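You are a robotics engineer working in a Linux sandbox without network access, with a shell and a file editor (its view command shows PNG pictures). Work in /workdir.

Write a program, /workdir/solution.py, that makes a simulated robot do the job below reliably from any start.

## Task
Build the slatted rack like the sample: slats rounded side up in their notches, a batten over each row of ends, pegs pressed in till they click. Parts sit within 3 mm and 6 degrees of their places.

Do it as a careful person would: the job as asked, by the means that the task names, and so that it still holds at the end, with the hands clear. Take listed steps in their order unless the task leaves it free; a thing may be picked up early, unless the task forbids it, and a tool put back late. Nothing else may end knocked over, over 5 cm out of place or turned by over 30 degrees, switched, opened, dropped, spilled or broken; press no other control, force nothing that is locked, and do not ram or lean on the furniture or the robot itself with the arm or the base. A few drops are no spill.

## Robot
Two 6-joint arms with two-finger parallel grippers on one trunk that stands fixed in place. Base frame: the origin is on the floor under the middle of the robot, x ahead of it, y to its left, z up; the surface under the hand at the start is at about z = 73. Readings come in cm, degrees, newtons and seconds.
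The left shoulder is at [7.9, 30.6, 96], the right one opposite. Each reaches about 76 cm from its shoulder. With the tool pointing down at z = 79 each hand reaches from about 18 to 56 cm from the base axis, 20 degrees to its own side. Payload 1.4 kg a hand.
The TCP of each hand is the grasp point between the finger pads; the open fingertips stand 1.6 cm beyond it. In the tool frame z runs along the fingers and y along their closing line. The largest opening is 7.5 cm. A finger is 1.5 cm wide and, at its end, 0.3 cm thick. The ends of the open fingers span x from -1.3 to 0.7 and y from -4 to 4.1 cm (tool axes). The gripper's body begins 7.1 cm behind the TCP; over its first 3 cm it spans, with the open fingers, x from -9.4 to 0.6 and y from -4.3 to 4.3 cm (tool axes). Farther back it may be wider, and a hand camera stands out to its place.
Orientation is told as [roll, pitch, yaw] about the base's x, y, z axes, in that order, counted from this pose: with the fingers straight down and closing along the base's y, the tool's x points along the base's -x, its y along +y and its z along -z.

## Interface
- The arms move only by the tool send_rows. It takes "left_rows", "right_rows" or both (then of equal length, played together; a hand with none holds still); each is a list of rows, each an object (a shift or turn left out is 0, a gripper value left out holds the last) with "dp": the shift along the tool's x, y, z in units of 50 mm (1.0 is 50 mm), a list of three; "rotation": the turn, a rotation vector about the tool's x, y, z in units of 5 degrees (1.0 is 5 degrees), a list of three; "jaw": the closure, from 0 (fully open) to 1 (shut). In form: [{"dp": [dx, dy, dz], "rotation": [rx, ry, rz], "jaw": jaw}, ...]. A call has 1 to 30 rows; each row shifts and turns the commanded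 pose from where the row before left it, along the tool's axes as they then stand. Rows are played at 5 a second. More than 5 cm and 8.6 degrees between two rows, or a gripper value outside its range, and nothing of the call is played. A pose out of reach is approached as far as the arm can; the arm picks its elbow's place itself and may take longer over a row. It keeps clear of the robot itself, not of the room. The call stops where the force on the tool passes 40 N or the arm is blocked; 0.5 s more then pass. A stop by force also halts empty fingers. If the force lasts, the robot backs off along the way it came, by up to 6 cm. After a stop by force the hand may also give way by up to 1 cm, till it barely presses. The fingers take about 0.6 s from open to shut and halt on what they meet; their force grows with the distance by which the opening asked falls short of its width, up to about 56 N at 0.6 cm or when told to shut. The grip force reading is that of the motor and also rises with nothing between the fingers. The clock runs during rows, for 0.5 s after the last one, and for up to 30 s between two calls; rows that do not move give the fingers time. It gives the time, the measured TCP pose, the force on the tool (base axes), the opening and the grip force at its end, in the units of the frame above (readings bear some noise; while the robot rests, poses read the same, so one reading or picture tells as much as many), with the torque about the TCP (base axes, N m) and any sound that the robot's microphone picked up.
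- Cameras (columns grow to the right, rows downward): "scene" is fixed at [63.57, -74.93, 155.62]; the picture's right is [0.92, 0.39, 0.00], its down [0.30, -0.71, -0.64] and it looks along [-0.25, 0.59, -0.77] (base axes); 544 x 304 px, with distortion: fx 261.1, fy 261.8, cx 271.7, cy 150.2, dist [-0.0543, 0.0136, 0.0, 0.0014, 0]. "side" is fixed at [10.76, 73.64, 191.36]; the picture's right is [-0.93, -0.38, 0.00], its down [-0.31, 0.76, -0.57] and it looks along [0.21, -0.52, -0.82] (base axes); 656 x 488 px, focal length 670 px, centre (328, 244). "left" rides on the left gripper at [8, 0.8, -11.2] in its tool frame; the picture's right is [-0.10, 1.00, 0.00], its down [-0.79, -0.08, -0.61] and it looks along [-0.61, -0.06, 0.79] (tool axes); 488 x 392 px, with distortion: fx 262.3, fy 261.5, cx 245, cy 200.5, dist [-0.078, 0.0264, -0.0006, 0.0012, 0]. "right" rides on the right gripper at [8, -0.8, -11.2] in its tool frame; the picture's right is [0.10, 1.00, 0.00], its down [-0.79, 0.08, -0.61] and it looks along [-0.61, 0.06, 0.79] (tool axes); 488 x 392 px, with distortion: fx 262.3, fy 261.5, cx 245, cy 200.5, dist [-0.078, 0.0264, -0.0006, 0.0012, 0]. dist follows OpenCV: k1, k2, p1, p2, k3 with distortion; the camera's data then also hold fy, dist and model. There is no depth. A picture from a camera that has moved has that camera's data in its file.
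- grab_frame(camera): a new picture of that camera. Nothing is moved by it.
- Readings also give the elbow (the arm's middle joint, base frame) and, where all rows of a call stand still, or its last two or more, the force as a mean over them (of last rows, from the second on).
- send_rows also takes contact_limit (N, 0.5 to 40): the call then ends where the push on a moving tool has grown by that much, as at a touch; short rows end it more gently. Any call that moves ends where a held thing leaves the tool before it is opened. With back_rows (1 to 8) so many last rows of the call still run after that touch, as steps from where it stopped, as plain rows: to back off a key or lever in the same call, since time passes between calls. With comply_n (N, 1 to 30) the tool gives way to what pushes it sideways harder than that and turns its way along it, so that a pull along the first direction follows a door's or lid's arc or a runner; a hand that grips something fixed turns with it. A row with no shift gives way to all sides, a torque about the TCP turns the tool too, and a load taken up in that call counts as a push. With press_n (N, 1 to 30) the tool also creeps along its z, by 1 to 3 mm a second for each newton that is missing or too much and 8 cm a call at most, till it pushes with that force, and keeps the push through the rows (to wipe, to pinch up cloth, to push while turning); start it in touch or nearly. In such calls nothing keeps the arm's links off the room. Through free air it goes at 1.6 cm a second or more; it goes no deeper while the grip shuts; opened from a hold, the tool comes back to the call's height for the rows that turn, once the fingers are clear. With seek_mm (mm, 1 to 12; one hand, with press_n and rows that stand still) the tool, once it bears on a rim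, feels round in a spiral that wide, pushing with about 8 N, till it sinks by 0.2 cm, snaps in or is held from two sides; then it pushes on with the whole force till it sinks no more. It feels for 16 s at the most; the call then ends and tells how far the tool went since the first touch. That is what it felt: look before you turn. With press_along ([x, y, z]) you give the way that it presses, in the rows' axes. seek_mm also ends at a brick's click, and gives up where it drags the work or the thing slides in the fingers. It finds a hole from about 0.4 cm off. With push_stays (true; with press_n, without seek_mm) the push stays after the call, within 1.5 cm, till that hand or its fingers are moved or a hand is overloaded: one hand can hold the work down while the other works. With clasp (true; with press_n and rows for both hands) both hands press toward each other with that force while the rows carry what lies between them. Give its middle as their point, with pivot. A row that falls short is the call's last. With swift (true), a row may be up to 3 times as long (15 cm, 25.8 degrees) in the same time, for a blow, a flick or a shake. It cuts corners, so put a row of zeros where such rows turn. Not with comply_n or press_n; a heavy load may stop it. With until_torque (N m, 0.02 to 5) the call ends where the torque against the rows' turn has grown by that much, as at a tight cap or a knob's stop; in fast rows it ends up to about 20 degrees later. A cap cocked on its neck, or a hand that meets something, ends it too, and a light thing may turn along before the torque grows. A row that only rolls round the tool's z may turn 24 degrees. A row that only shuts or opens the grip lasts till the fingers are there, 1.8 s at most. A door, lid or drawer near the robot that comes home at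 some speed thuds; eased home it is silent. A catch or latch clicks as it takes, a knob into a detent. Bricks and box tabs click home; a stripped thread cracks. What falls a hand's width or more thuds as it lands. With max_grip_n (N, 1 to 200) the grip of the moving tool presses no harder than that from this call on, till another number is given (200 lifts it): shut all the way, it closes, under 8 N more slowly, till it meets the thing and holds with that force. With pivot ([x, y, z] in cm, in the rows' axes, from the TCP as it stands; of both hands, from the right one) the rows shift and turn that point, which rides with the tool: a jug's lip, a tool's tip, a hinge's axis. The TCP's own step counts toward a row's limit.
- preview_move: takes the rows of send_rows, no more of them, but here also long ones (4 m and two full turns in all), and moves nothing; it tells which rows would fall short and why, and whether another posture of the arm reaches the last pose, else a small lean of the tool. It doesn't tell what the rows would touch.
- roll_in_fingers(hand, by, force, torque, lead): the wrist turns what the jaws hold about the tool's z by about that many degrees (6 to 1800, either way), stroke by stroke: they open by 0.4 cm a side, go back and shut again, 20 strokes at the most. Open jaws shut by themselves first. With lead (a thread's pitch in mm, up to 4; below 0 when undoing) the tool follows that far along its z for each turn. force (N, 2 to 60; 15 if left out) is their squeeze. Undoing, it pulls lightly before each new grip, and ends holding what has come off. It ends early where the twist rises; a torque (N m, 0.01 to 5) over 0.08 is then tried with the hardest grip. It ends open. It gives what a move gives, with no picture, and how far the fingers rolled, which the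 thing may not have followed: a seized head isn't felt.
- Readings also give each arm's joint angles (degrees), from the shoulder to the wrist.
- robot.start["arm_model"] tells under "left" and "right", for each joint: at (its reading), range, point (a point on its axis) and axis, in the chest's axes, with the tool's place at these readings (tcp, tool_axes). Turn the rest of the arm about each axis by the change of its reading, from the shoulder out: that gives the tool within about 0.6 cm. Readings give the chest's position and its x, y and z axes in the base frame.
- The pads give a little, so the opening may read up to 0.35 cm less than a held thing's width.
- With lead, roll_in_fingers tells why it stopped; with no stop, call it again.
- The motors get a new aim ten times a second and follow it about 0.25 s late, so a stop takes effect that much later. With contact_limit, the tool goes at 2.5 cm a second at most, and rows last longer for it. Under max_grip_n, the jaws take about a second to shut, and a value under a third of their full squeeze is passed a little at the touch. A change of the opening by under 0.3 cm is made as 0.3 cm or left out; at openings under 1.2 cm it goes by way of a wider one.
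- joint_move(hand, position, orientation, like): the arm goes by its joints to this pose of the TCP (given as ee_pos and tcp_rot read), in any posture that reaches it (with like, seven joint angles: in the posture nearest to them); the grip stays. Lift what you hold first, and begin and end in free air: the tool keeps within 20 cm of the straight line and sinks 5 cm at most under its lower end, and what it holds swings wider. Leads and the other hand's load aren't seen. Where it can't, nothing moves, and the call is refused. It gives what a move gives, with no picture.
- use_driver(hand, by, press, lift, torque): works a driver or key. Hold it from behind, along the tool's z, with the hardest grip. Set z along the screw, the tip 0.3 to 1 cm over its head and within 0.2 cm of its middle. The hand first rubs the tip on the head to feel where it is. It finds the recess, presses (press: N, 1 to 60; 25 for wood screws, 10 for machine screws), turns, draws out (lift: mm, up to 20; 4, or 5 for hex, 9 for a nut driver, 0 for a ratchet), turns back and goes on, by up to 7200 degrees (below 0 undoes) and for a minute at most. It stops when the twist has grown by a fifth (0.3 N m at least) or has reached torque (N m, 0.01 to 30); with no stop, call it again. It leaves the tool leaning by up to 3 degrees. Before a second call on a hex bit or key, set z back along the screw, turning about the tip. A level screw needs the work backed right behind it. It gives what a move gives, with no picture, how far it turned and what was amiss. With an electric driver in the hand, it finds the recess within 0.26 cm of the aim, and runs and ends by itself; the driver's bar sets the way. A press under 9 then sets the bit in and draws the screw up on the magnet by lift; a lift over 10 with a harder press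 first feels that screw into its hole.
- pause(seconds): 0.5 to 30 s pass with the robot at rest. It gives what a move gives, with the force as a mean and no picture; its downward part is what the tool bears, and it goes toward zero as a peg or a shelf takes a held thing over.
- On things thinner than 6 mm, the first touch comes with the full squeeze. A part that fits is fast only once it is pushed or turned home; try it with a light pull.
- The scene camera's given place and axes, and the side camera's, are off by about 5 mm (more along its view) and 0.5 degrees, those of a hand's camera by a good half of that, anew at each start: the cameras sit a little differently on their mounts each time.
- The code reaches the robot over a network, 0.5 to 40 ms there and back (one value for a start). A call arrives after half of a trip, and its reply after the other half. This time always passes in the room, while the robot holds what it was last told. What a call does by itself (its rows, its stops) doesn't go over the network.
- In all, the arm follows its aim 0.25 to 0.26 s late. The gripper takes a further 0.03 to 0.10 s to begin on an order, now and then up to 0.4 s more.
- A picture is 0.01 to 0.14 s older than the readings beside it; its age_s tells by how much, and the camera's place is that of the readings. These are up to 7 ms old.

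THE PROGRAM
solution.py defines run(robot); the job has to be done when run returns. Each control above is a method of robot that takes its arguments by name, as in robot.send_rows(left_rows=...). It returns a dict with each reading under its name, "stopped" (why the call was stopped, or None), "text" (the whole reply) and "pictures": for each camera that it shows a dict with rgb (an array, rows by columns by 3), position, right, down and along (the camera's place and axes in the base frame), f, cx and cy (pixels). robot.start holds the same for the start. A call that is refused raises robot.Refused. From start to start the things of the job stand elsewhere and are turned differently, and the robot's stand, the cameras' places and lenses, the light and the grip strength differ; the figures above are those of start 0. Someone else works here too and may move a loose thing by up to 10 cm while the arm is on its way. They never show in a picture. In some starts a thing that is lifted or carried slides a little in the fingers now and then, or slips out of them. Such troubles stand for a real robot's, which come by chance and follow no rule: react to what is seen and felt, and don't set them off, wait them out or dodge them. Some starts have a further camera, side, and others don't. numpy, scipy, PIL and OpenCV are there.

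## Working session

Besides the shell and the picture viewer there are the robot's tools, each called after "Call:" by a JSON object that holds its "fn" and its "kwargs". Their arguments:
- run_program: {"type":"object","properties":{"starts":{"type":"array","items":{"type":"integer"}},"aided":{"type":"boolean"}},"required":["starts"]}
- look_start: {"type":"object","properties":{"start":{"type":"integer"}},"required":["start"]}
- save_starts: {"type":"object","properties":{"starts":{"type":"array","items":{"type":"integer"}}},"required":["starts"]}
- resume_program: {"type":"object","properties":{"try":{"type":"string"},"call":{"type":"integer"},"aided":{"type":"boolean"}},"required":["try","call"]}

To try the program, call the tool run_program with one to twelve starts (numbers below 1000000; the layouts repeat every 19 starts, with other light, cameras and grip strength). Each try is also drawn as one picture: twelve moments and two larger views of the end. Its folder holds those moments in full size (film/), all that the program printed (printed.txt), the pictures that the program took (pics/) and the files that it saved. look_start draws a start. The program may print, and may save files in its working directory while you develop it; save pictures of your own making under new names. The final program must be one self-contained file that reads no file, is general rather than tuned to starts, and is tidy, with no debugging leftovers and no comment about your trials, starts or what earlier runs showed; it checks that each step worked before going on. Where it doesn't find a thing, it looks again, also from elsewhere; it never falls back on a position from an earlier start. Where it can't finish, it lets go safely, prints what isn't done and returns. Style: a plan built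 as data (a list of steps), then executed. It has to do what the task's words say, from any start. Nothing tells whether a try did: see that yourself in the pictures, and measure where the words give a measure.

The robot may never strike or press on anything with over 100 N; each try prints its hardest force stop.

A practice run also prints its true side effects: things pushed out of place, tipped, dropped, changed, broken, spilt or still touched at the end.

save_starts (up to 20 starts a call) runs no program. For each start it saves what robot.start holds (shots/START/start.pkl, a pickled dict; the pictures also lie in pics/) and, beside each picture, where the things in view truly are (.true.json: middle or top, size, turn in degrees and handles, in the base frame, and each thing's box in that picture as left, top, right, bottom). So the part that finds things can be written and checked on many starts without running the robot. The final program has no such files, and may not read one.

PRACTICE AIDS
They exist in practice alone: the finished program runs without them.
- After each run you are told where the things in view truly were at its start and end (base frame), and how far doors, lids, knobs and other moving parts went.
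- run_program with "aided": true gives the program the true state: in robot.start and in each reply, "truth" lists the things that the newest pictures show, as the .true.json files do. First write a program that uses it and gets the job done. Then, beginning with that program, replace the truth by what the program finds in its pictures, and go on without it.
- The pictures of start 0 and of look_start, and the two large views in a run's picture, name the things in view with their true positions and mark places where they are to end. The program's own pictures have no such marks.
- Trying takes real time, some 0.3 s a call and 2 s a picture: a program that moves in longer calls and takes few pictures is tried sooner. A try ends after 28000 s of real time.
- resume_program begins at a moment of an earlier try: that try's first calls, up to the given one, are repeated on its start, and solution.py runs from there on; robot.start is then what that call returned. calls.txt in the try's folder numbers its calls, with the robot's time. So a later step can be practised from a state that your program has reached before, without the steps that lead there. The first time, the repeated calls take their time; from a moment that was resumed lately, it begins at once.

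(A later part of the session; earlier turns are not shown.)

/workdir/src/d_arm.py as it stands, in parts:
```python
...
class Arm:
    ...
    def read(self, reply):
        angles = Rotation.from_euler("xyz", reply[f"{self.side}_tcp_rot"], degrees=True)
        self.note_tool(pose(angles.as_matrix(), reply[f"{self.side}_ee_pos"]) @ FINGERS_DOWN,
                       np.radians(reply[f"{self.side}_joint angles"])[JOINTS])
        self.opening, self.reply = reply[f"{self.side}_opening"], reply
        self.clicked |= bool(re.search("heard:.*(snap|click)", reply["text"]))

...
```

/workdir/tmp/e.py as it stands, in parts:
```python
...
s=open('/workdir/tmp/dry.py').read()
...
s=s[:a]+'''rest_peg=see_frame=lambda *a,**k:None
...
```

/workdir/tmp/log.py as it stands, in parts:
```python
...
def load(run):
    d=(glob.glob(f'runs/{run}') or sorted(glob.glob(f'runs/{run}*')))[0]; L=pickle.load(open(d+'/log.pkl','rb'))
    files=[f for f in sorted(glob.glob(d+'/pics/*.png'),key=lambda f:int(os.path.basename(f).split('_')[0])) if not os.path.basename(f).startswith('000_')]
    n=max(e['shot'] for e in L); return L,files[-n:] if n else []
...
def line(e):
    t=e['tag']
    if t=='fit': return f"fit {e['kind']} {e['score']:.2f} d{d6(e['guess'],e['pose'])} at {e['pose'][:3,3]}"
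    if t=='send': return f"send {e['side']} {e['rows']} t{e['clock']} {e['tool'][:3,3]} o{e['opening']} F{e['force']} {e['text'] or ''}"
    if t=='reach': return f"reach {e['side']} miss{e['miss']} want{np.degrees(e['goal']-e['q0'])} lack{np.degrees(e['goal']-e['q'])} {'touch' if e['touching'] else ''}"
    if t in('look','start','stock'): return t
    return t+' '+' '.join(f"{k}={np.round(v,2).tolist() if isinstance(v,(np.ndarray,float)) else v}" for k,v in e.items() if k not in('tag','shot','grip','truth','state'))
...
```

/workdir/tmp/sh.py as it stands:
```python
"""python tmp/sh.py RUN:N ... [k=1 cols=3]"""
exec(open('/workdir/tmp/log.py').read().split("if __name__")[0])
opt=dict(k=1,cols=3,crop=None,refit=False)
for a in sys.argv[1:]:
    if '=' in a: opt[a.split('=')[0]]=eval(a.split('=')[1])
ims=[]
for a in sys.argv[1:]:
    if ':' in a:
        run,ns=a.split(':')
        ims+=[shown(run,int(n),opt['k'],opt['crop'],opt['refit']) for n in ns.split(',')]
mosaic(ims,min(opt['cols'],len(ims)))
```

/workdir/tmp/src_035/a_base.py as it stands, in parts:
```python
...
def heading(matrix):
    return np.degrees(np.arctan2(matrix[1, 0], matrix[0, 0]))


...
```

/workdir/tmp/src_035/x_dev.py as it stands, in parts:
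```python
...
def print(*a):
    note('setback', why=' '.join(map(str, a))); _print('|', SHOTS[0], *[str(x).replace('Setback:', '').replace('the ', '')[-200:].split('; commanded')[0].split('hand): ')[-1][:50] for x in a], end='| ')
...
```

```bash
cd /workdir && python tmp/log.py 037_start21 list 150 420 place setback push batten stock | cut -c1-200 | head -90
```

```text
150 batten miss=[[-0.03, -0.0, 0.0], [-0.09, -0.0, 0.0]]
150 place name=set_peg far right peg
151 batten miss=[[-0.24, 0.03, -0.0], [-0.08, 0.03, -0.01]]
158 batten miss=[[-0.24, 0.04, -0.0], [-0.1, 0.04, -0.01]]
162 batten miss=[[-0.4, -0.01, -0.01], [0.1, -0.01, -0.01]]
166 batten miss=[[-0.42, 0.01, -0.01], [0.04, 0.0, -0.01]]
169 place name=set_peg far left peg
170 batten miss=[[0.01, -0.01, -0.0], [-0.05, -0.01, -0.0]]
180 place name=push_rack_back rack
180 push side=right cost=0.4 yaw=0 lean=8 point=[-9.86, -0.0, 3.55] way=[1.0, 0.0, 0.0] length=3.43
182 batten miss=[[0.11, -0.1, -0.0], [0.13, -0.1, 0.0]]
182 place name=push_rack_back rack
182 push side=right cost=0.4 yaw=0 lean=8 point=[-9.68, -0.1, 3.55] way=[1.0, 0.0, 0.0] length=3.51
184 batten miss=[[0.11, -0.08, -0.01], [0.13, -0.08, -0.0]]
184 place name=push_rack_back rack
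184 push side=right cost=0.4 yaw=0 lean=8 point=[-9.68, -0.08, 3.54] way=[1.0, 0.0, 0.0] length=2.55
186 batten miss=[[0.12, -0.09, -0.01], [0.13, -0.09, -0.0]]
186 place name=push_rack_back rack
186 push side=right cost=0.4 yaw=0 lean=8 point=[-9.67, -0.09, 3.54] way=[1.0, 0.0, 0.0] length=2.56
188 setback why=Setback: the frame is not where it was
198 stock
198 place name=push_rack_back rack
198 push side=right cost=0.4 yaw=0 lean=8 point=[-9.69, -0.1, 3.54] way=[1.0, 0.0, 0.0] length=2.74
200 batten miss=[[0.11, -0.05, 0.0], [0.12, -0.05, 0.0]]
200 place name=push_rack_back rack
200 push side=right cost=0.4 yaw=0 lean=8 point=[-9.68, -0.05, 3.55] way=[1.0, 0.0, 0.0] length=2.58
202 batten miss=[[0.11, -0.02, -0.01], [0.14, -0.02, -0.0]]
202 place name=push_rack_back rack
202 push side=right cost=0.4 yaw=0 lean=8 point=[-9.68, -0.02, 3.55] way=[1.0, 0.0, 0.0] length=2.57
204 batten miss=[[0.11, -0.09, -0.01], [0.13, -0.09, -0.0]]
204 place name=push_rack_back rack
204 push side=right cost=0.4 yaw=0 lean=8 point=[-9.68, -0.09, 3.55] way=[1.0, 0.0, 0.0] length=2.53
206 batten miss=[[0.1, -0.1, -0.01], [0.13, -0.1, -0.0]]
206 place name=push_rack_back rack
206 push side=right cost=0.4 yaw=0 lean=8 point=[-9.68, -0.1, 3.54] way=[1.0, 0.0, 0.0] length=2.54
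208 batten miss=[[0.11, -0.09, -0.01], [0.13, -0.09, -0.0]]
208 place name=push_rack_back rack
208 push side=right cost=0.4 yaw=0 lean=8 point=[-9.68, -0.09, 3.54] way=[1.0, 0.0, 0.0] length=2.62
210 batten miss=[[0.1, -0.09, -0.02], [0.14, -0.09, -0.0]]
210 place name=push_rack_back rack
210 push side=right cost=0.4 yaw=0 lean=8 point=[-9.68, -0.09, 3.54] way=[1.0, 0.0, 0.0] length=2.55
212 batten miss=[[0.11, -0.08, -0.02], [0.13, -0.08, -0.0]]
212 place name=push_rack_back rack
212 push side=right cost=0.4 yaw=0 lean=8 point=[-9.68, -0.08, 3.54] way=[1.0, 0.0, 0.0] length=2.59
214 batten miss=[[0.11, -0.08, -0.02], [0.12, -0.08, -0.0]]
214 place name=push_rack_back rack
214 push side=right cost=0.4 yaw=0 lean=8 point=[-9.68, -0.08, 3.54] way=[1.0, 0.0, 0.0] length=2.59
216 batten miss=[[0.1, -0.08, -0.02], [0.13, -0.08, -0.0]]
216 place name=push_rack_back rack
216 push side=right cost=0.4 yaw=0 lean=8 point=[-9.68, -0.08, 3.54] way=[1.0, 0.0, 0.0] length=2.57
218 batten miss=[[0.11, -0.11, -0.02], [0.12, -0.11, 0.0]]
218 place name=push_rack_back rack
218 push side=right cost=0.4 yaw=0 lean=8 point=[-9.68, -0.11, 3.54] way=[1.0, 0.0, 0.0] length=2.53
220 batten miss=[[0.1, -0.09, -0.02], [0.12, -0.09, 0.0]]
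220 place name=push_rack_back rack
220 push side=right cost=0.4 yaw=0 lean=8 point=[-9.69, -0.09, 3.54] way=[1.0, 0.0, 0.0] length=2.57
222 batten miss=[[0.11, -0.08, -0.02], [0.13, -0.08, 0.0]]
222 place name=push_rack_back rack
222 push side=right cost=0.4 yaw=0 lean=8 point=[-9.68, -0.08, 3.54] way=[1.0, 0.0, 0.0] length=2.58
224 setback why=Setback: the near batten is not where it was
234 stock
234 place name=push_rack_back rack
234 push side=right cost=0.4 yaw=0 lean=8 point=[-9.7, -0.09, 3.54] way=[1.0, 0.0, 0.0] length=2.78
236 batten miss=[[0.08, -0.11, -0.03], [0.15, -0.11, 0.0]]
236 place name=push_rack_back rack
236 push side=right cost=0.4 yaw=0 lean=8 point=[-9.68, -0.11, 3.54] way=[1.0, 0.0, 0.0] length=2.59
238 batten miss=[[0.09, -0.12, -0.03], [0.16, -0.12, 0.0]]
238 place name=push_rack_back rack
238 push side=right cost=0.4 yaw=0 lean=8 point=[-9.68, -0.12, 3.54] way=[1.0, 0.0, 0.0] length=2.6
240 batten miss=[[0.08, -0.11, -0.04], [0.13, -0.11, 0.0]]
240 place name=push_rack_back rack
240 push side=right cost=0.4 yaw=0 lean=8 point=[-9.69, -0.11, 3.53] way=[1.0, 0.0, 0.0] length=2.59
242 batten miss=[[0.08, -0.11, -0.04], [0.14, -0.11, 0.01]]
242 place name=push_rack_back rack
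242 push side=right cost=0.4 yaw=0 lean=8 point=[-9.69, -0.11, 3.53] way=[1.0, 0.0, 0.0] length=2.57
244 batten miss=[[0.09, -0.12, -0.05], [0.15, -0.12, 0.01]]
244 place name=push_rack_back rack
244 push side=right cost=0.4 yaw=0 lean=8 point=[-9.68, -0.12, 3.53] way=[1.0, 0.0, 0.0] length=2.58
246 batten miss=[[0.09, -0.12, -0.05], [0.13, -0.12, 0.01]]
246 place name=push_rack_back rack
246 push side=right cost=0.4 yaw=0 lean=8 point=[-9.69, -0.12, 3.53] way=[1.0, 0.0, 0.0] length=2.57
248 batten miss=[[0.09, -0.13, -0.05], [0.14, -0.13, 0.01]]
248 place name=push_rack_back rack
248 push side=right cost=0.4 yaw=0 lean=8 point=[-9.69, -0.13, 3.53] way=[1.0, 0.0, 0.0] length=2.58
250 batten miss=[[0.1, -0.13, -0.06], [0.15, -0.13, 0.01]]
250 place name=push_rack_back rack
250 push side=right cost=0.4 yaw=0 lean=8 point=[-9.68, -0.13, 3.53] way=[1.0, 0.0, 0.0] length=2.54
252 batten miss=[[0.11, -0.15, -0.06], [0.15, -0.15, 0.01]]
252 place name=push_rack_back rack
252 push side=right cost=0.4 yaw=0 lean=8 point=[-9.67, -0.15, 3.53] way=[1.0, 0.0, 0.0] length=2.52
```

```bash
cd /workdir && cat > tmp/w1.py <<'EOF'
exec(open('/workdir/tmp/log.py').read().split("if __name__")[0])
np.set_printoptions(precision=1,suppress=True,linewidth=200)
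run,a,b=sys.argv[1],int(sys.argv[2]),int(sys.argv[3])
L,_=load(run); last=None
for e in L:
    if a<=e['shot']<=b:
        if e['tag']=='send':
            tr={t['name']:t for t in (e.get('truth') or [])}
            print(e['shot'],e['side'],e['rows'],e['tool'][:3,3],'F',e['force'],[t[:90] for t in e['text'] if 'joints allow' not in t] or '')
        elif e['tag']=='look':
            print(e['shot'],'look',[(t['name'],np.round(t['centre'],1).tolist(),t.get('yaw')) for t in (e.get('truth') or []) if any(k in t['name'] for k in sys.argv[4:])])
        elif e['tag'] in('push','setback'): print(e['shot'],line(e))
EOF
python - <<'EOF'
exec(open('/workdir/tmp/log.py').read().split("if __name__")[0])
L,_=load('037_start21')
e=[e for e in L if e['tag']=='look' and e['truth']][5]
for t in e['truth']: print(t['name'],t['centre'],t.get('yaw'),t['size'])
EOF
```

```text
notched rack frame [51.5, 0.0, 74.5] -90.0 [35.2, 20.0, 3.0]
wide green slat [50.9, 26.4, 73.6] -90.0 [2.0, 18.6, 1.2]
narrow pale slat [56.3, 41.0, 73.6] -95.0 [1.3, 18.6, 1.2]
narrow pale slat [52.3, 36.2, 73.6] -89.0 [1.3, 18.6, 1.2]
narrow pale slat [54.2, 31.2, 73.6] -83.0 [1.3, 18.6, 1.2]
wide green slat [52.5, -31.7, 73.6] -89.0 [2.0, 18.6, 1.2]
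narrow pale slat [51.8, 21.0, 73.6] -97.0 [1.3, 18.6, 1.2]
narrow pale slat [63.1, -20.5, 73.6] -92.0 [1.3, 18.6, 1.2]
narrow pale slat [53.7, -27.7, 73.6] -92.0 [1.3, 18.6, 1.2]
wide green slat [55.7, -35.6, 73.6] -90.0 [2.0, 18.6, 1.2]
dark batten [27.9, -17.3, 73.5] 93.0 [35.2, 2.4, 1.1]
dark batten [37.1, 14.2, 73.5] -94.0 [35.2, 2.4, 1.1]
wooden peg [40.0, -44.7, 73.9] 180.0 [1.8, 1.8, 4.2]
wooden peg [64.6, -41.4, 73.9] -62.0 [1.8, 1.8, 4.2]
wooden peg [34.6, -17.4, 73.7] -83.0 [1.8, 1.8, 4.2]
wooden peg [40.5, -36.7, 73.7] -31.0 [1.8, 1.8, 4.2]
```

```bash
cd /workdir && python tmp/w1.py 037_start21 179 186 frame | cut -c1-220; python tmp/log.py 037_start21 list 0 180 place push | grep -i -E "rack|push" | tail -5; python - <<'EOF'
exec(open('/workdir/tmp/log.py').read().split("if __name__")[0])
L,_=load('037_start21')
for e in L:
    if e['tag']=='place' and 'rack' in e['name'] and e['shot']<190: s=e['state']; print(e['shot'],e['name'],s['site'][:3,3],heading(s['site']),s['frame'][:3,3],heading(s['frame']))
EOF
```

```text
179 look [('notched rack frame', [47.1, 0.0, 74.5], -91.0)]
179 left 7 [53.8 16.9 83. ] F [-3.8, -0.8, 0.2] 
179 left 3 [53.9 17.  83. ] F [2.9, -0.2, 0.0] 
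180 look [('notched rack frame', [47.1, 0.0, 74.5], -91.0)]
180 left 3 [53.8 17.1 83. ] F [2.7, 0.9, -0.4] 
180 left 5 [53.9 17.1 83.3] F [-3.4, -0.5, 0.2] 
180 left 5 [54.  17.1 82.3] F [-0.1, -0.2, 0.8] 
180 left 3 [53.5 17.2 81.4] F [-1.9, -1.6, 2.5] 
180 left 1 [53.4 17.2 81.4] F [-3.2, -1.7, 2.0] 
180 left 7 [54.  17.2 81.8] F [-2.5, -1.4, -0.4] 
180 left 4 [53.9 17.  81.3] F [-2.4, 0.4, 2.2] 
180 left 2 [53.9 17.  81.1] F [2.0, 0.0, 2.6] 
180 left 3 [53.8 17.1 80.8] F [-2.3, -1.6, 3.7] 
180 left 2 [53.9 17.1 80.4] F [1.3, 0.2, 5.1] 
180 left 3 [53.8 17.1 80.2] F [2.0, -0.4, 8.4] 
180 left 3 [53.8 17.2 80. ] F [-0.2, -0.5, 10.0] 
180 left 3 [53.8 17.2 79.6] F [3.3, -1.3, 8.8] 
180 left 1 [53.7 17.2 79.1] F [-0.7, -2.4, 9.8] ['heard: snap']
180 left 3 [53.8 17.2 79.1] F [1.5, -1.2, 9.6] 
180 left 3 [53.8 17.1 79.2] F [0.2, -0.8, 7.2] 
180 left 3 [53.8 17.1 79.3] F [1.6, 0.7, 6.9] 
180 left 3 [53.8 17.  79.5] F [1.9, 0.6, 3.2] 
180 left 3 [53.8 17.  79.7] F [0.1, -0.9, 0.4] 
180 left 1 [53.9 17.  79.7] F [1.8, 0.8, 1.5] 
180 left 3 [53.8 17.1 79.6] F [1.8, 0.0, 0.7] 
180 left 8 [53.9 17.1 83.8] F [-0.7, -0.9, -1.1] 
180 push side=right cost=0.4 yaw=0 lean=8 point=[-9.86, -0.0, 3.55] way=[1.0, 0.0, 0.0] length=3.43
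180 left 22 [29.2 35.9 99.1] F [1.4, -0.1, 0.0] 
180 right 20 [33.3  0.5 80.8] F [-1.6, -1.7, 0.6] 
181 look [('notched rack frame', [47.1, 0.0, 74.5], -91.0)]
181 right 9 [33.2  0.7 79.1] F [1.5, 1.6, 0.0] 
181 right 2 [33.   0.6 78.8] F [1.3, 1.1, 0.3] 
181 right 2 [33.   0.6 78.7] F [-0.9, 0.1, 0.9] 
181 right 2 [33.   0.6 78.8] F [-2.8, -3.6, 0.2] 
181 right 17 [34.6  0.5 79.1] F [-5.9, -1.3, 0.5] 
181 right 13 [33.7  0.8 81.1] F [0.1, -0.1, -0.3] 
181 right 5 [36.3 -2.4 89.3] F [0.1, -0.1, -1.9] 
182 look [('notched rack frame', [47.3, 0.0, 74.5], -91.0)]
182 push side=right cost=0.4 yaw=0 lean=8 point=[-9.68, -0.1, 3.55] way=[1.0, 0.0, 0.0] length=3.51
182 right 5 [33.7  0.6 81.4] F [0.3, 0.0, -0.4] 
183 look [('notched rack frame', [47.3, 0.0, 74.5], -91.0)]
183 right 10 [33.4  0.7 79. ] F [-1.0, -1.0, 1.1] 
183 right 2 [33.4  0.5 78.7] F [-0.6, -0.3, 0.2] 
183 right 16 [35.4  0.  79. ] F [-5.4, -2.2, 0.1] 
183 right 11 [34.4  0.4 81. ] F [-0.5, -0.8, -1.1] 
183 right 5 [36.9 -2.6 89.5] F [-0.2, -0.2, -0.9] 
184 look [('notched rack frame', [48.3, 0.0, 74.5], -90.0)]
184 push side=right cost=0.4 yaw=0 lean=8 point=[-9.68, -0.08, 3.54] way=[1.0, 0.0, 0.0] length=2.55
184 right 5 [34.5  0.2 81.3] F [-0.1, 0.1, 0.6] 
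185 look [('notched rack frame', [48.3, 0.0, 74.5], -90.0)]
185 right 10 [34.3  0.4 78.6] F [0.3, -0.3, 0.9] 
185 right 5 [34.3  0.3 78.7] F [1.3, 1.2, -0.8] 
185 right 13 [35.3  0.4 78.8] F [-6.0, -1.0, 1.8] 
185 right 9 [34.5  0.5 81.3] F [0.7, 0.7, -2.2] 
185 right 5 [37.1 -2.5 89.4] F [-0.7, 0.3, -0.9] 
186 look [('notched rack frame', [48.3, 0.0, 74.5], -90.0)]
186 push side=right cost=0.4 yaw=0 lean=8 point=[-9.67, -0.09, 3.54] way=[1.0, 0.0, 0.0] length=2.56
186 right 5 [34.7  0.1 81.1] F [-0.5, -0.3, 1.1] 
116 push side=left cost=1.0 yaw=0 lean=20 point=[6.83, 11.6, 3.55] way=[1.0, 0.0, 0.0] length=0.54
148 place name=draw_rack_near rack
148 push side=right cost=0.4 yaw=0 lean=8 point=[-7.36, 0.05, 3.55] way=[-1.0, 0.0, 0.0] length=6.5
180 place name=push_rack_back rack
180 push side=right cost=0.4 yaw=0 lean=8 point=[-9.86, -0.0, 3.55] way=[1.0, 0.0, 0.0] length=3.43
148 draw_rack_near rack [49.04  0.35 73.48] 0.38413499336906165 [48.81  0.39 73.48] 0.17946527711252136
180 push_rack_back rack [49.04  0.35 73.48] 0.38413499336906165 [45.11  0.44 73.48] -1.2903302487729456
182 push_rack_back rack [49.04  0.35 73.48] 0.38413499336906165 [45.02  0.36 73.48] -0.6992574664133976
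184 push_rack_back rack [49.04  0.35 73.48] 0.38413499336906165 [45.99  0.39 73.48] 0.7714268685777781
186 push_rack_back rack [49.04  0.35 73.48] 0.38413499336906165 [45.98  0.42 73.48] 0.8512255482081225
```

```bash
cd /workdir && python tmp/sh.py 037_start21:181,182,184,188 cols=2; ls runs/037_start21
```

```text
calls.txt
film
film.png
log.pkl
pics
printed.txt
solution.py
```

View /workdir/tmp/a.png

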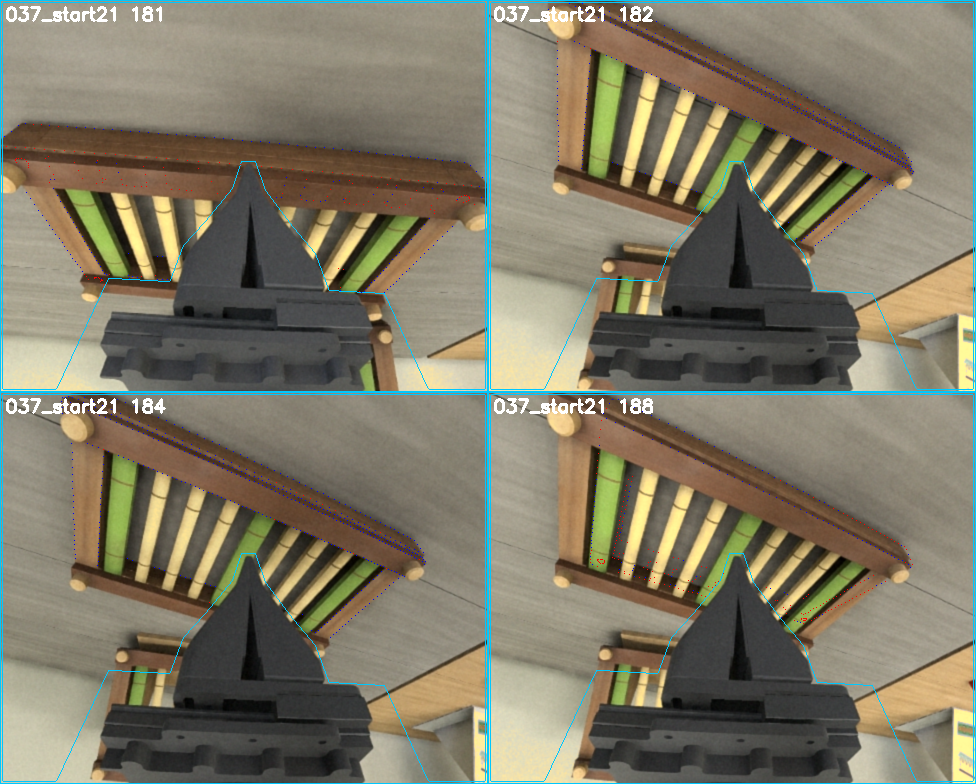

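```bash
cd /workdir && cat > tmp/w2.py <<'EOF'
exec(open('/workdir/tmp/log.py').read().split("if __name__")[0])
np.set_printoptions(precision=1,suppress=True,linewidth=200)
for run in sys.argv[1:]:
    L,_=load(run); rack=False; n=0; print(run)
    for i,e in enumerate(L):
        if e['tag']=='place': rack='rack' in e['name']
        if rack and e['tag']=='push' and n<7:
            n+=1; j=i+1; sends=[]; looks=[]
            while j<len(L) and L[j]['tag'] not in('place','setback'):
                if L[j]['tag']=='send': sends.append(L[j])
                if L[j]['tag']=='look': looks+=[(np.round(t['centre'][:2],1).tolist(),t['yaw']) for t in L[j]['truth'] or [] if 'frame' in t['name']]
                j+=1
            s=max([s for s in sends if s['side']==e['side']],key=lambda s:abs(s['force'][0])+(0 if s['aim'] is None else 30*abs(s['aim']-s['q'])[3]))
            print(' ',e['shot'],e['side'],'lean',e['lean'],'yaw',e['yaw'],'len %.1f'%(e['length']*e['way'][0]),'F',s['force'],'lag',None if s['aim'] is None else np.degrees(s['aim']-s['q']),looks,L[j].get('why','')[:60] if j<len(L) else '')
EOF
python tmp/w2.py 037_start18 037_start20 037_start21
```

```text
037_start18
  124 right lean 8 yaw 0 len -9.0 F [-4.3, -3.6, 0.8] lag [ 0.1  1.3 -1.4  0.7  0.2 -0.3] [([52.0, 0.7], -95.0), ([49.9, 0.9], -97.0)] 
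  126 right lean 8 yaw 0 len -8.5 F [5.0, 0.9, 0.4] lag [ 1.1 -0.3  0.5  2.3 -2.4  0.6] [([49.9, 0.9], -97.0), ([43.7, 1.8], -101.0)] 
  128 right lean 8 yaw 0 len -4.0 F [5.9, 0.3, -0.7] lag [ 1.4 -0.3  0.4  1.9 -2.6  0.3] [([43.7, 1.8], -101.0), ([42.3, 2.2], -102.0)] 
  256 right lean 8 yaw 0 len -3.0 F [3.7, 1.2, -1.0] lag [ 0.7 -0.8  0.7  1.4 -2.3  0.2] [([42.3, 2.2], -102.0), ([41.0, 2.4], -105.0)] 
037_start20
  160 left lean 20 yaw 0 len -9.0 F [2.8, -2.5, 0.8] lag [ 2.  -4.7  7.7 -3.8  0.4  1.8] [([58.3, 1.2], -96.0), ([58.2, 1.2], -96.0)] 
  162 left lean 20 yaw 0 len -9.0 F [4.1, -1.8, -0.9] lag [ 2.  -5.1  8.3 -4.   0.3  1.8] [([58.2, 1.2], -96.0), ([58.1, 1.2], -96.0)] 
  164 left lean 20 yaw 0 len -9.0 F [2.9, -2.4, -0.3] lag [ 2.3 -5.2  8.5 -3.8  0.5  2.3] [([58.1, 1.2], -96.0), ([58.0, 1.2], -96.0)] 
  166 left lean 20 yaw 0 len -9.0 F [-5.0, 3.3, 0.1] lag [-0.2  0.3  0.4 -0.8  0.6  0.6] [([58.0, 1.2], -96.0), ([57.9, 1.2], -96.0)] 
  168 left lean 20 yaw 0 len -9.0 F [4.9, -2.9, -1.0] lag [-0.3 -0.8 -0.   0.1 -0.1  0.2] [([57.9, 1.2], -96.0), ([57.9, 1.2], -96.0)] 
  170 left lean 20 yaw 0 len -9.0 F [-5.2, 3.0, -0.3] lag [-0.4  0.6 -0.3 -0.4  0.4  0.5] [([57.9, 1.2], -96.0), ([57.7, 1.2], -96.0)] 
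  172 right lean 20 yaw 0 len -9.0 F [5.3, 4.3, -1.2] lag [-0.1 -1.5  1.8 -1.2 -0.3 -0.3] [([57.7, 1.2], -96.0), ([57.5, 1.3], -96.0)] 
037_start21
  148 right lean 8 yaw 0 len -6.5 F [4.8, 2.4, -0.7] lag [ 0.6 -1.1  1.6  1.8 -2.1  0.4] [([51.4, 0.1], -90.0), ([47.1, 0.0], -92.0)] 
  180 right lean 8 yaw 0 len 3.4 F [-5.9, -1.3, 0.5] lag [-1.2  0.7 -1.1 -3.5  3.  -0.5] [([47.1, 0.0], -91.0), ([47.3, 0.0], -91.0)] 
  182 right lean 8 yaw 0 len 3.5 F [-5.4, -2.2, 0.1] lag [-0.6  0.7 -0.8 -3.5  2.5 -0.3] [([47.3, 0.0], -91.0), ([48.3, 0.0], -90.0)] 
  184 right lean 8 yaw 0 len 2.5 F [-6.0, -1.0, 1.8] lag [-1.3  0.8 -1.3 -2.9  2.1 -0.6] [([48.3, 0.0], -90.0), ([48.3, 0.0], -90.0)] 
  186 right lean 8 yaw 0 len 2.6 F [-5.7, -2.3, 0.8] lag [-1.2  0.7 -0.8 -3.3  2.4 -0.6] [([48.3, 0.0], -90.0), ([48.3, 0.0], -90.0)] Setback: the frame is not where it was
  198 right lean 8 yaw 0 len 2.7 F [-5.9, -0.2, 1.8] lag [-1.4  0.9 -1.2 -3.5  2.6 -0.9] [([48.3, 0.0], -90.0), ([48.3, 0.0], -90.0)] 
  200 right lean 8 yaw 0 len 2.6 F [-5.5, -1.8, 0.8] lag [-1.3  0.7 -0.9 -3.1  2.  -0.8] [([48.3, 0.0], -90.0), ([48.3, 0.0], -90.0)] 
```

```bash
cd /workdir && python tmp/w1.py 037_start20 161 163 frame | cut -c1-200; python tmp/log.py 037_start20 list 120 320 place setback | cut -c1-110 | awk '{k=$2" "$3" "$4" "$5; if(k!=p) print; p=k}'; python tmp/sh.py 037_start20:161,162,173,174 cols=2
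```

```text
161 look [('notched rack frame', [58.3, 1.2, 74.5], -96.0)]
161 left 10 [51.3  1.1 78.5] F [0.9, -0.6, 0.8] 
161 left 3 [51.5  1.  78.2] F [-0.7, -0.3, -0.1] 
161 left 3 [51.4  1.  78.3] F [3.2, -1.9, -0.9] 
161 left 30 [44.3  2.3 78.3] F [2.8, -2.5, 0.8] 
161 left 7 [41.9  2.4 78.2] F [1.6, -1.6, -0.3] 
161 left 8 [42.4  2.  80.7] F [0.7, -0.3, -1.7] 
161 left 6 [40.3  5.4 88.9] F [-0.4, 0.2, -2.2] 
162 look [('notched rack frame', [58.2, 1.2, 74.5], -96.0)]
162 push side=left cost=1.0 yaw=0 lean=20 point=[-7.44, -0.0, 3.55] way=[-1.0, 0.0, 0.0] length=9.0
162 left 7 [51.5  0.9 81.2] F [0.7, -0.8, -0.2] 
163 look [('notched rack frame', [58.2, 1.2, 74.5], -96.0)]
163 left 11 [51.3  1.  78.5] F [0.0, -0.7, 0.0] 
163 left 3 [51.2  1.1 78.5] F [-1.0, 0.1, -0.2] 
163 left 30 [44.4  2.1 78.3] F [4.1, -1.8, -0.9] 
163 left 10 [41.9  2.2 78.2] F [3.5, -1.4, -0.2] 
163 left 8 [42.6  1.9 80.8] F [-0.5, 0.5, -1.3] 
163 left 6 [40.6  5.3 89.4] F [-2.0, 2.1, -1.9] 
121 place name=lay_batten near batten
127 place name=set_peg near right peg
131 setback why=Setback: the right arm is held back
141 place name=set_peg near right peg
151 place name=set_peg near left peg
159 place name=press_peg near left peg
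160 place name=draw_rack_near rack
188 place name=set_peg far right peg
199 place name=set_peg far left peg
211 setback why=Setback: the peg has left the batten's hole
221 place name=set_peg far left peg
223 setback why=Setback: the right arm is held back
243 place name=set_peg far left peg
246 setback why=Setback: the left arm does not reach
256 place name=set_peg far left peg
267 place name=push_rack_back rack
293 setback why=Setback: the frame is not where it was
303 place name=push_rack_back rack
305 setback why=Setback: the frame is not where it was
315 place name=push_rack_back rack
```

View /workdir/tmp/a.png

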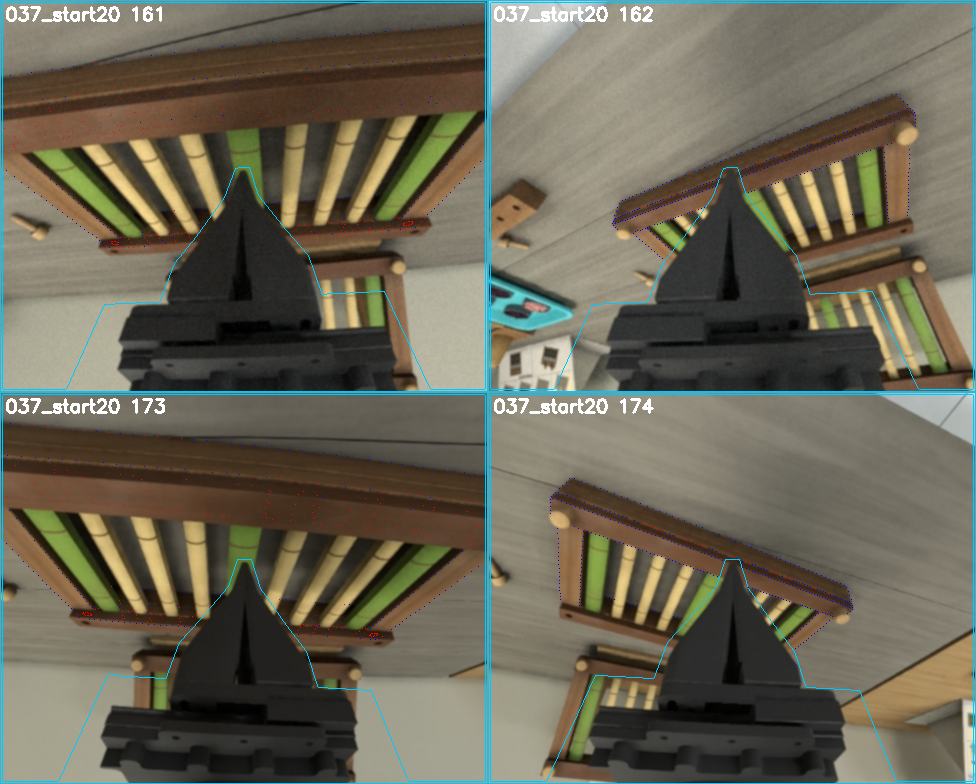

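```bash
cd /workdir && ls runs/037_start18/film; python -c "
from PIL import Image; print(Image.open('runs/037_start18/film.png').size)"
```

```text
00_0s.png
01_59s.png
02_109s.png
03_176s.png
04_277s.png
05_445s.png
06_620s.png
07_857s.png
08_1072s.png
09_1328s.png
10_1553s.png
11_1877s.png
(1280, 1000)
```

View /workdir/runs/037_start18/film.png

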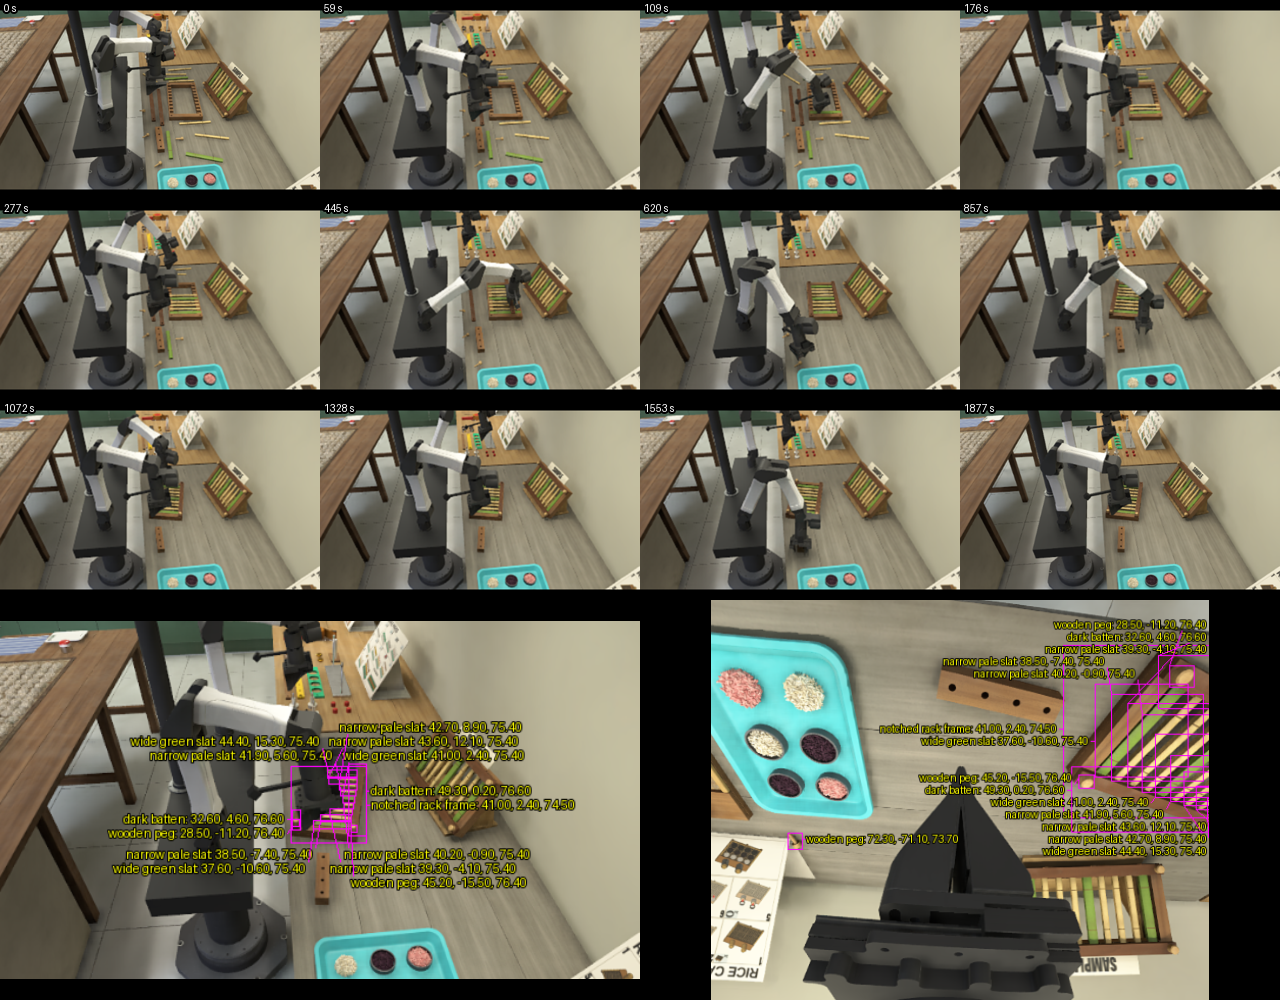

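```bash
cd /workdir && cat > tmp/w3.py <<'EOF'
exec(open('/workdir/tmp/log.py').read().split("if __name__")[0])
np.set_printoptions(precision=1,suppress=True,linewidth=200)
run,a,b=sys.argv[1],int(sys.argv[2]),int(sys.argv[3]); key=sys.argv[4] if len(sys.argv)>4 else 'wooden peg'
L,_=load(run); last=None
for e in L:
    if a<=e['shot']<=b:
        if e['tag'] in('look',) and e.get('truth'):
            now=[(*np.round(t['centre'],1).tolist(),t['yaw']) for t in e['truth'] if t['name'].endswith(key)]
            if now!=last: print(e['shot'],now)
            last=now
        elif e['tag'] in('fetch','relay','setback','place','rest','stray','stock'): print(e['shot'],line(e)[:190])
EOF
python tmp/w3.py 037_start18 98 175 | cut -c1-200 | grep -v "^1[3-4][0-9] \[" | head -70
```

```text
98 [(26.1, -27.4, 73.9, -151.0), (72.3, -71.1, 73.7, -74.0), (31.1, -46.5, 73.7, -154.0), (25.1, -6.0, 73.5, -179.0)]
102 place name=lay_batten near batten
102 fetch side=left cost=0.8 least=0.8 along=-10.5 yaw=0 lean=20 at=[31.0, 1.86, 73.15]
109 place name=set_peg near right peg
110 fetch side=right cost=0.62 least=0.62 along=-0.45 yaw=180 lean=-39 at=[31.87, -45.69, 73.75]
113 rest top=8.3 aside=[(np.float64(9.9), np.float64(0.39)), (np.float64(10.3), np.float64(0.4))] at=[31.87, -45.99, 73.93]
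114 [(26.1, -27.4, 73.9, -151.0), (72.3, -71.1, 73.7, -74.0), (31.1, -46.7, 78.1, -178.0), (25.1, -6.0, 73.5, -179.0)]
115 [(26.1, -27.4, 73.9, -151.0), (72.3, -71.1, 73.7, -74.0), (42.3, -15.0, 81.8, -129.0), (25.1, -6.0, 73.5, -179.0)]
116 [(26.1, -27.4, 73.9, -151.0), (72.3, -71.1, 73.7, -74.0), (42.2, -14.6, 79.7, -129.0), (25.1, -6.0, 73.5, -179.0)]
116 place name=set_peg near left peg
117 [(26.1, -27.4, 73.9, -151.0), (72.3, -71.1, 73.7, -74.0), (42.2, -14.7, 76.4, -138.0), (25.1, -6.0, 73.5, -179.0)]
117 fetch side=right cost=7.4 least=0.48 along=-0.45 yaw=180 lean=-30 at=[25.64, -6.6, 73.81]
120 rest top=18.05 aside=[(np.float64(19.8), np.float64(0.7)), (np.float64(20.2), np.float64(0.71))] at=[25.63, -6.62, 73.89]
121 [(26.1, -27.4, 73.9, -151.0), (72.3, -71.1, 73.7, -74.0), (42.2, -14.7, 76.4, -138.0), (25.1, -5.9, 77.8, -179.0)]
122 [(26.1, -27.4, 73.9, -151.0), (72.3, -71.1, 73.7, -74.0), (42.2, -14.7, 76.4, -138.0), (45.0, 17.3, 81.7, -111.0)]
123 [(26.1, -27.4, 73.9, -151.0), (72.3, -71.1, 73.7, -74.0), (42.2, -14.7, 76.4, -138.0), (45.1, 17.6, 79.5, -110.0)]
124 [(26.1, -27.4, 73.9, -151.0), (72.3, -71.1, 73.7, -74.0), (42.2, -14.7, 76.4, -138.0), (45.3, 17.8, 80.1, -110.0)]
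124 place name=draw_rack_near rack
125 [(26.1, -27.4, 73.9, -151.0), (72.3, -71.1, 73.7, -74.0), (42.2, -14.9, 76.4, -138.0), (44.7, 17.6, 76.5, -110.0)]
126 [(26.1, -27.4, 73.9, -151.0), (72.3, -71.1, 73.7, -74.0), (39.4, -14.2, 76.4, -140.0), (43.3, 18.1, 76.5, -113.0)]
126 place name=draw_rack_near rack
128 [(26.1, -27.4, 73.9, -151.0), (72.3, -71.1, 73.7, -74.0), (32.1, -12.6, 76.4, -144.0), (38.4, 19.4, 76.5, -117.0)]
128 place name=draw_rack_near rack
130 place name=set_peg far right peg
131 relay side=right cost=6.38 direct=22.67 yaw=180 lean=10 skew=0 at=[45.19, -31.38, 74.08] to=[28.0, 14.0, 74.07] heading=-90.0
133 setback why=Setback: the peg is not where it was
153 stock
153 place name=set_peg far right peg
154 relay side=right cost=11.8 direct=21.76 yaw=90 lean=10 skew=0 at=[26.65, -26.68, 73.83] to=[28.0, 6.0, 74.07] heading=60.0
157 rest top=0.93 aside=[(np.float64(1.6), np.float64(0.53)), (np.float64(2.1), np.float64(0.47))] at=[26.88, -26.68, 73.95]
158 [(26.8, -27.1, 78.4, -146.0), (72.3, -71.1, 73.7, -74.0), (30.5, -11.9, 76.4, -145.0), (37.3, 19.9, 76.5, -118.0)]
158 fetch side=right cost=7.06 least=0.54 along=-0.45 yaw=0 lean=30 at=[27.96, 6.05, 74.75]
159 [(29.0, 7.4, 73.7, 112.0), (72.3, -71.1, 73.7, -74.0), (30.5, -11.9, 76.4, -145.0), (37.3, 19.9, 76.5, -118.0)]
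161 rest top=9.11 aside=[(np.float64(9.3), np.float64(0.82)), (np.float64(9.5), np.float64(0.77))] at=[27.49, 6.02, 74.36]
162 [(29.2, 7.8, 78.3, 104.0), (72.3, -71.1, 73.7, -74.0), (30.5, -11.9, 76.4, -145.0), (37.3, 19.9, 76.5, -118.0)]
163 [(46.9, -15.6, 81.2, -62.0), (72.3, -71.1, 73.7, -74.0), (30.5, -11.9, 76.4, -145.0), (37.3, 19.9, 76.5, -118.0)]
164 [(47.0, -15.6, 79.5, -62.0), (72.3, -71.1, 73.7, -74.0), (30.5, -11.9, 76.4, -145.0), (37.3, 19.9, 76.5, -118.0)]
165 [(47.0, -15.4, 79.4, -62.0), (72.3, -71.1, 73.7, -74.0), (30.5, -11.9, 76.4, -145.0), (37.3, 19.9, 76.5, -118.0)]
165 place name=set_peg far left peg
166 [(47.3, -15.5, 76.4, -60.0), (72.3, -71.1, 73.7, -74.0), (30.5, -11.9, 76.4, -145.0), (37.3, 19.9, 76.5, -118.0)]
166 relay side=right cost=18.99 direct=None yaw=270 lean=38 skew=0 at=[46.63, -67.67, 74.08] to=[28.0, 18.0, 74.07] heading=-120.0
168 setback why=Setback: the peg is not where it was
```

```bash
cd /workdir && cat > tmp/w4.py <<'EOF'
exec(open('/workdir/tmp/log.py').read().split("if __name__")[0])
np.set_printoptions(precision=1,suppress=True,linewidth=200)
run=sys.argv[1]; k=int(sys.argv[2]); key=sys.argv[3] if len(sys.argv)>3 else 'wooden peg'
L,_=load(run); last=None; n=0
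for e in L:
    if e['tag'] in('look','send') and e.get('truth'):
        ts=[t for t in e['truth'] if t['name'].endswith(key)]
        if len(ts)<=k: continue
        now=(*np.round(ts[k]['centre'],1).tolist(),ts[k]['yaw'],len(ts))
        if now!=last and n<25: print(e['shot'],e['tag'],now); n+=1
        last=now
EOF
python tmp/w4.py 037_start18 1;  python tmp/log.py 037_start18 list 0 60 place fetch relay setback| cut -c1-170
```

```text
0 send (44.3, -31.4, 73.9, 176.0, 4)
76 send (79.9, -53.0, 73.9, 69.0, 4)
76 send (72.3, -71.1, 73.7, -74.0, 4)
18 place name=seat_slat slat 1 from the right
18 fetch side=right cost=1.46 least=1.46 along=-4 yaw=0 lean=22 at=[54.21, -44.4, 72.99]
25 place name=seat_slat slat 2 from the right
25 fetch side=right cost=0.0 least=0.0 along=-4 yaw=0 lean=22 at=[61.81, -31.36, 73.1]
32 place name=seat_slat slat 3 from the right
32 fetch side=right cost=0.0 least=0.0 along=-4 yaw=0 lean=22 at=[54.98, -19.95, 72.91]
39 place name=seat_slat slat 4 from the right
39 fetch side=left cost=0.0 least=0.0 along=-4 yaw=0 lean=22 at=[55.07, 23.75, 72.64]
46 place name=seat_slat slat 5 from the right
46 fetch side=left cost=2.0 least=0.0 along=-4 yaw=0 lean=22 at=[50.85, 27.64, 73.14]
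53 place name=seat_slat slat 6 from the right
53 fetch side=left cost=0.0 least=0.0 along=-4 yaw=0 lean=22 at=[32.55, 28.88, 73.27]
60 place name=seat_slat slat 7 from the right
60 fetch side=left cost=0.0 least=0.0 along=-4 yaw=0 lean=22 at=[50.47, 33.17, 73.02]
```

```bash
cd /workdir && python tmp/t2.py 037_start18 74 78 | cut -c1-230; python tmp/sh.py 037_start18:75,76,77,78 cols=2
```

```text
== 037_start18
74 place name=seat_slat slat 9 from the right
74 relay side=right cost=7.84 direct=None yaw=0 lean=32 skew=-25 at=[37.72, -34.17, 73.05] to=[40.0, 26.0, 73.11] heading=60.0
74 send 17 [29.1 36.1 99.1] F [1.2, 0.1, 1.4] lag [-0.4 -0.4  0.4  0.1 -0.4 -0.5] 
74 send 15 [ 37.2 -42.3  79.2] F [0.3, 0.6, 1.2] lag [-0.1  0.6  0.6 -0.7 -0.5 -0. ] 
75 send 2 [ 37.2 -42.3  77.4] F [-0.7, 1.7, 1.6] lag [-0.1  1.2  0.1 -0.3 -0.7 -0.5] 
76 send 9 [ 37.6 -42.4  75.5] F [-1.9, 1.3, 2.0] lag [ 0.3  0.8 -0.2 -0.7 -0.6  0. ] 
76 send 3 [ 37.5 -42.2  75.4] F [2.2, -1.4, -1.4] lag [ 0.2 -0.7  0.5 -0.4 -0.2  0. ] 
76 send 6 [ 37.3 -42.2  75. ] F [-0.3, 0.0, 3.8] lag [ 0.   1.   0.4 -0.9  0.3  0. ] 
76 send 3 [ 37.4 -42.2  75. ] F [0.4, 0.2, 3.6] lag [-0.   0.9  0.4 -0.7  0.3  0.1] 
76 send 9 [ 37.1 -42.1  79.3] F [0.6, 0.2, -1.5] lag [ 0.  -0.9 -0.4  0.  -0.1 -0. ] 
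77 send 30 [ 49.2 -19.   83.5] F [-3.6, -1.0, -0.2] lag [ 46.4  20.3 -22.2 -17.3  16.3  48.6] 
77 send 29 [35.8 18.5 79.3] F [-0.6, -2.5, 0.1] lag [ 0.2  0.8 -0.5 -0.9  0.1  0.3] 
77 send 6 [35.6 18.7 75.6] F [0.4, -0.1, 0.6] lag [-0.1  0.9  0.6 -1.5 -0.1  0.3] 
77 send 3 [35.8 18.8 75.1] F [0.6, 0.5, 0.4] lag [-0.   1.2  0.1 -0.5  0.4 -0. ] 
77 send 3 [35.9 18.7 75.1] F [-0.9, -0.8, 2.1] lag [ 0.   1.3  0.  -0.5  0.   0.2] 
77 send 9 [35.9 18.7 79.4] F [1.3, 3.4, -1.6] lag [ 0.  -0.8 -1.   0.8 -0.   0.1] 
77 fetch side=left cost=1.46 least=1.46 along=-4 yaw=0 lean=22 at=[39.96, 26.09, 73.31]
77 send 29 [ 29.2 -35.9  99.1] F [1.7, -0.8, 1.0] lag [-0.2 -1.   0.8  0.3 -0.2 -0.3] 
77 send 14 [37.6 22.1 79.6] F [0.3, -0.4, 1.1] lag [-0.   0.7  0.8 -1.2  0.6  0.2] 
78 send 3 [37.5 21.9 77.3] F [0.3, 0.4, 1.2] lag [ 0.2  0.9  0.6 -1.3  0.7  0. ] 
```

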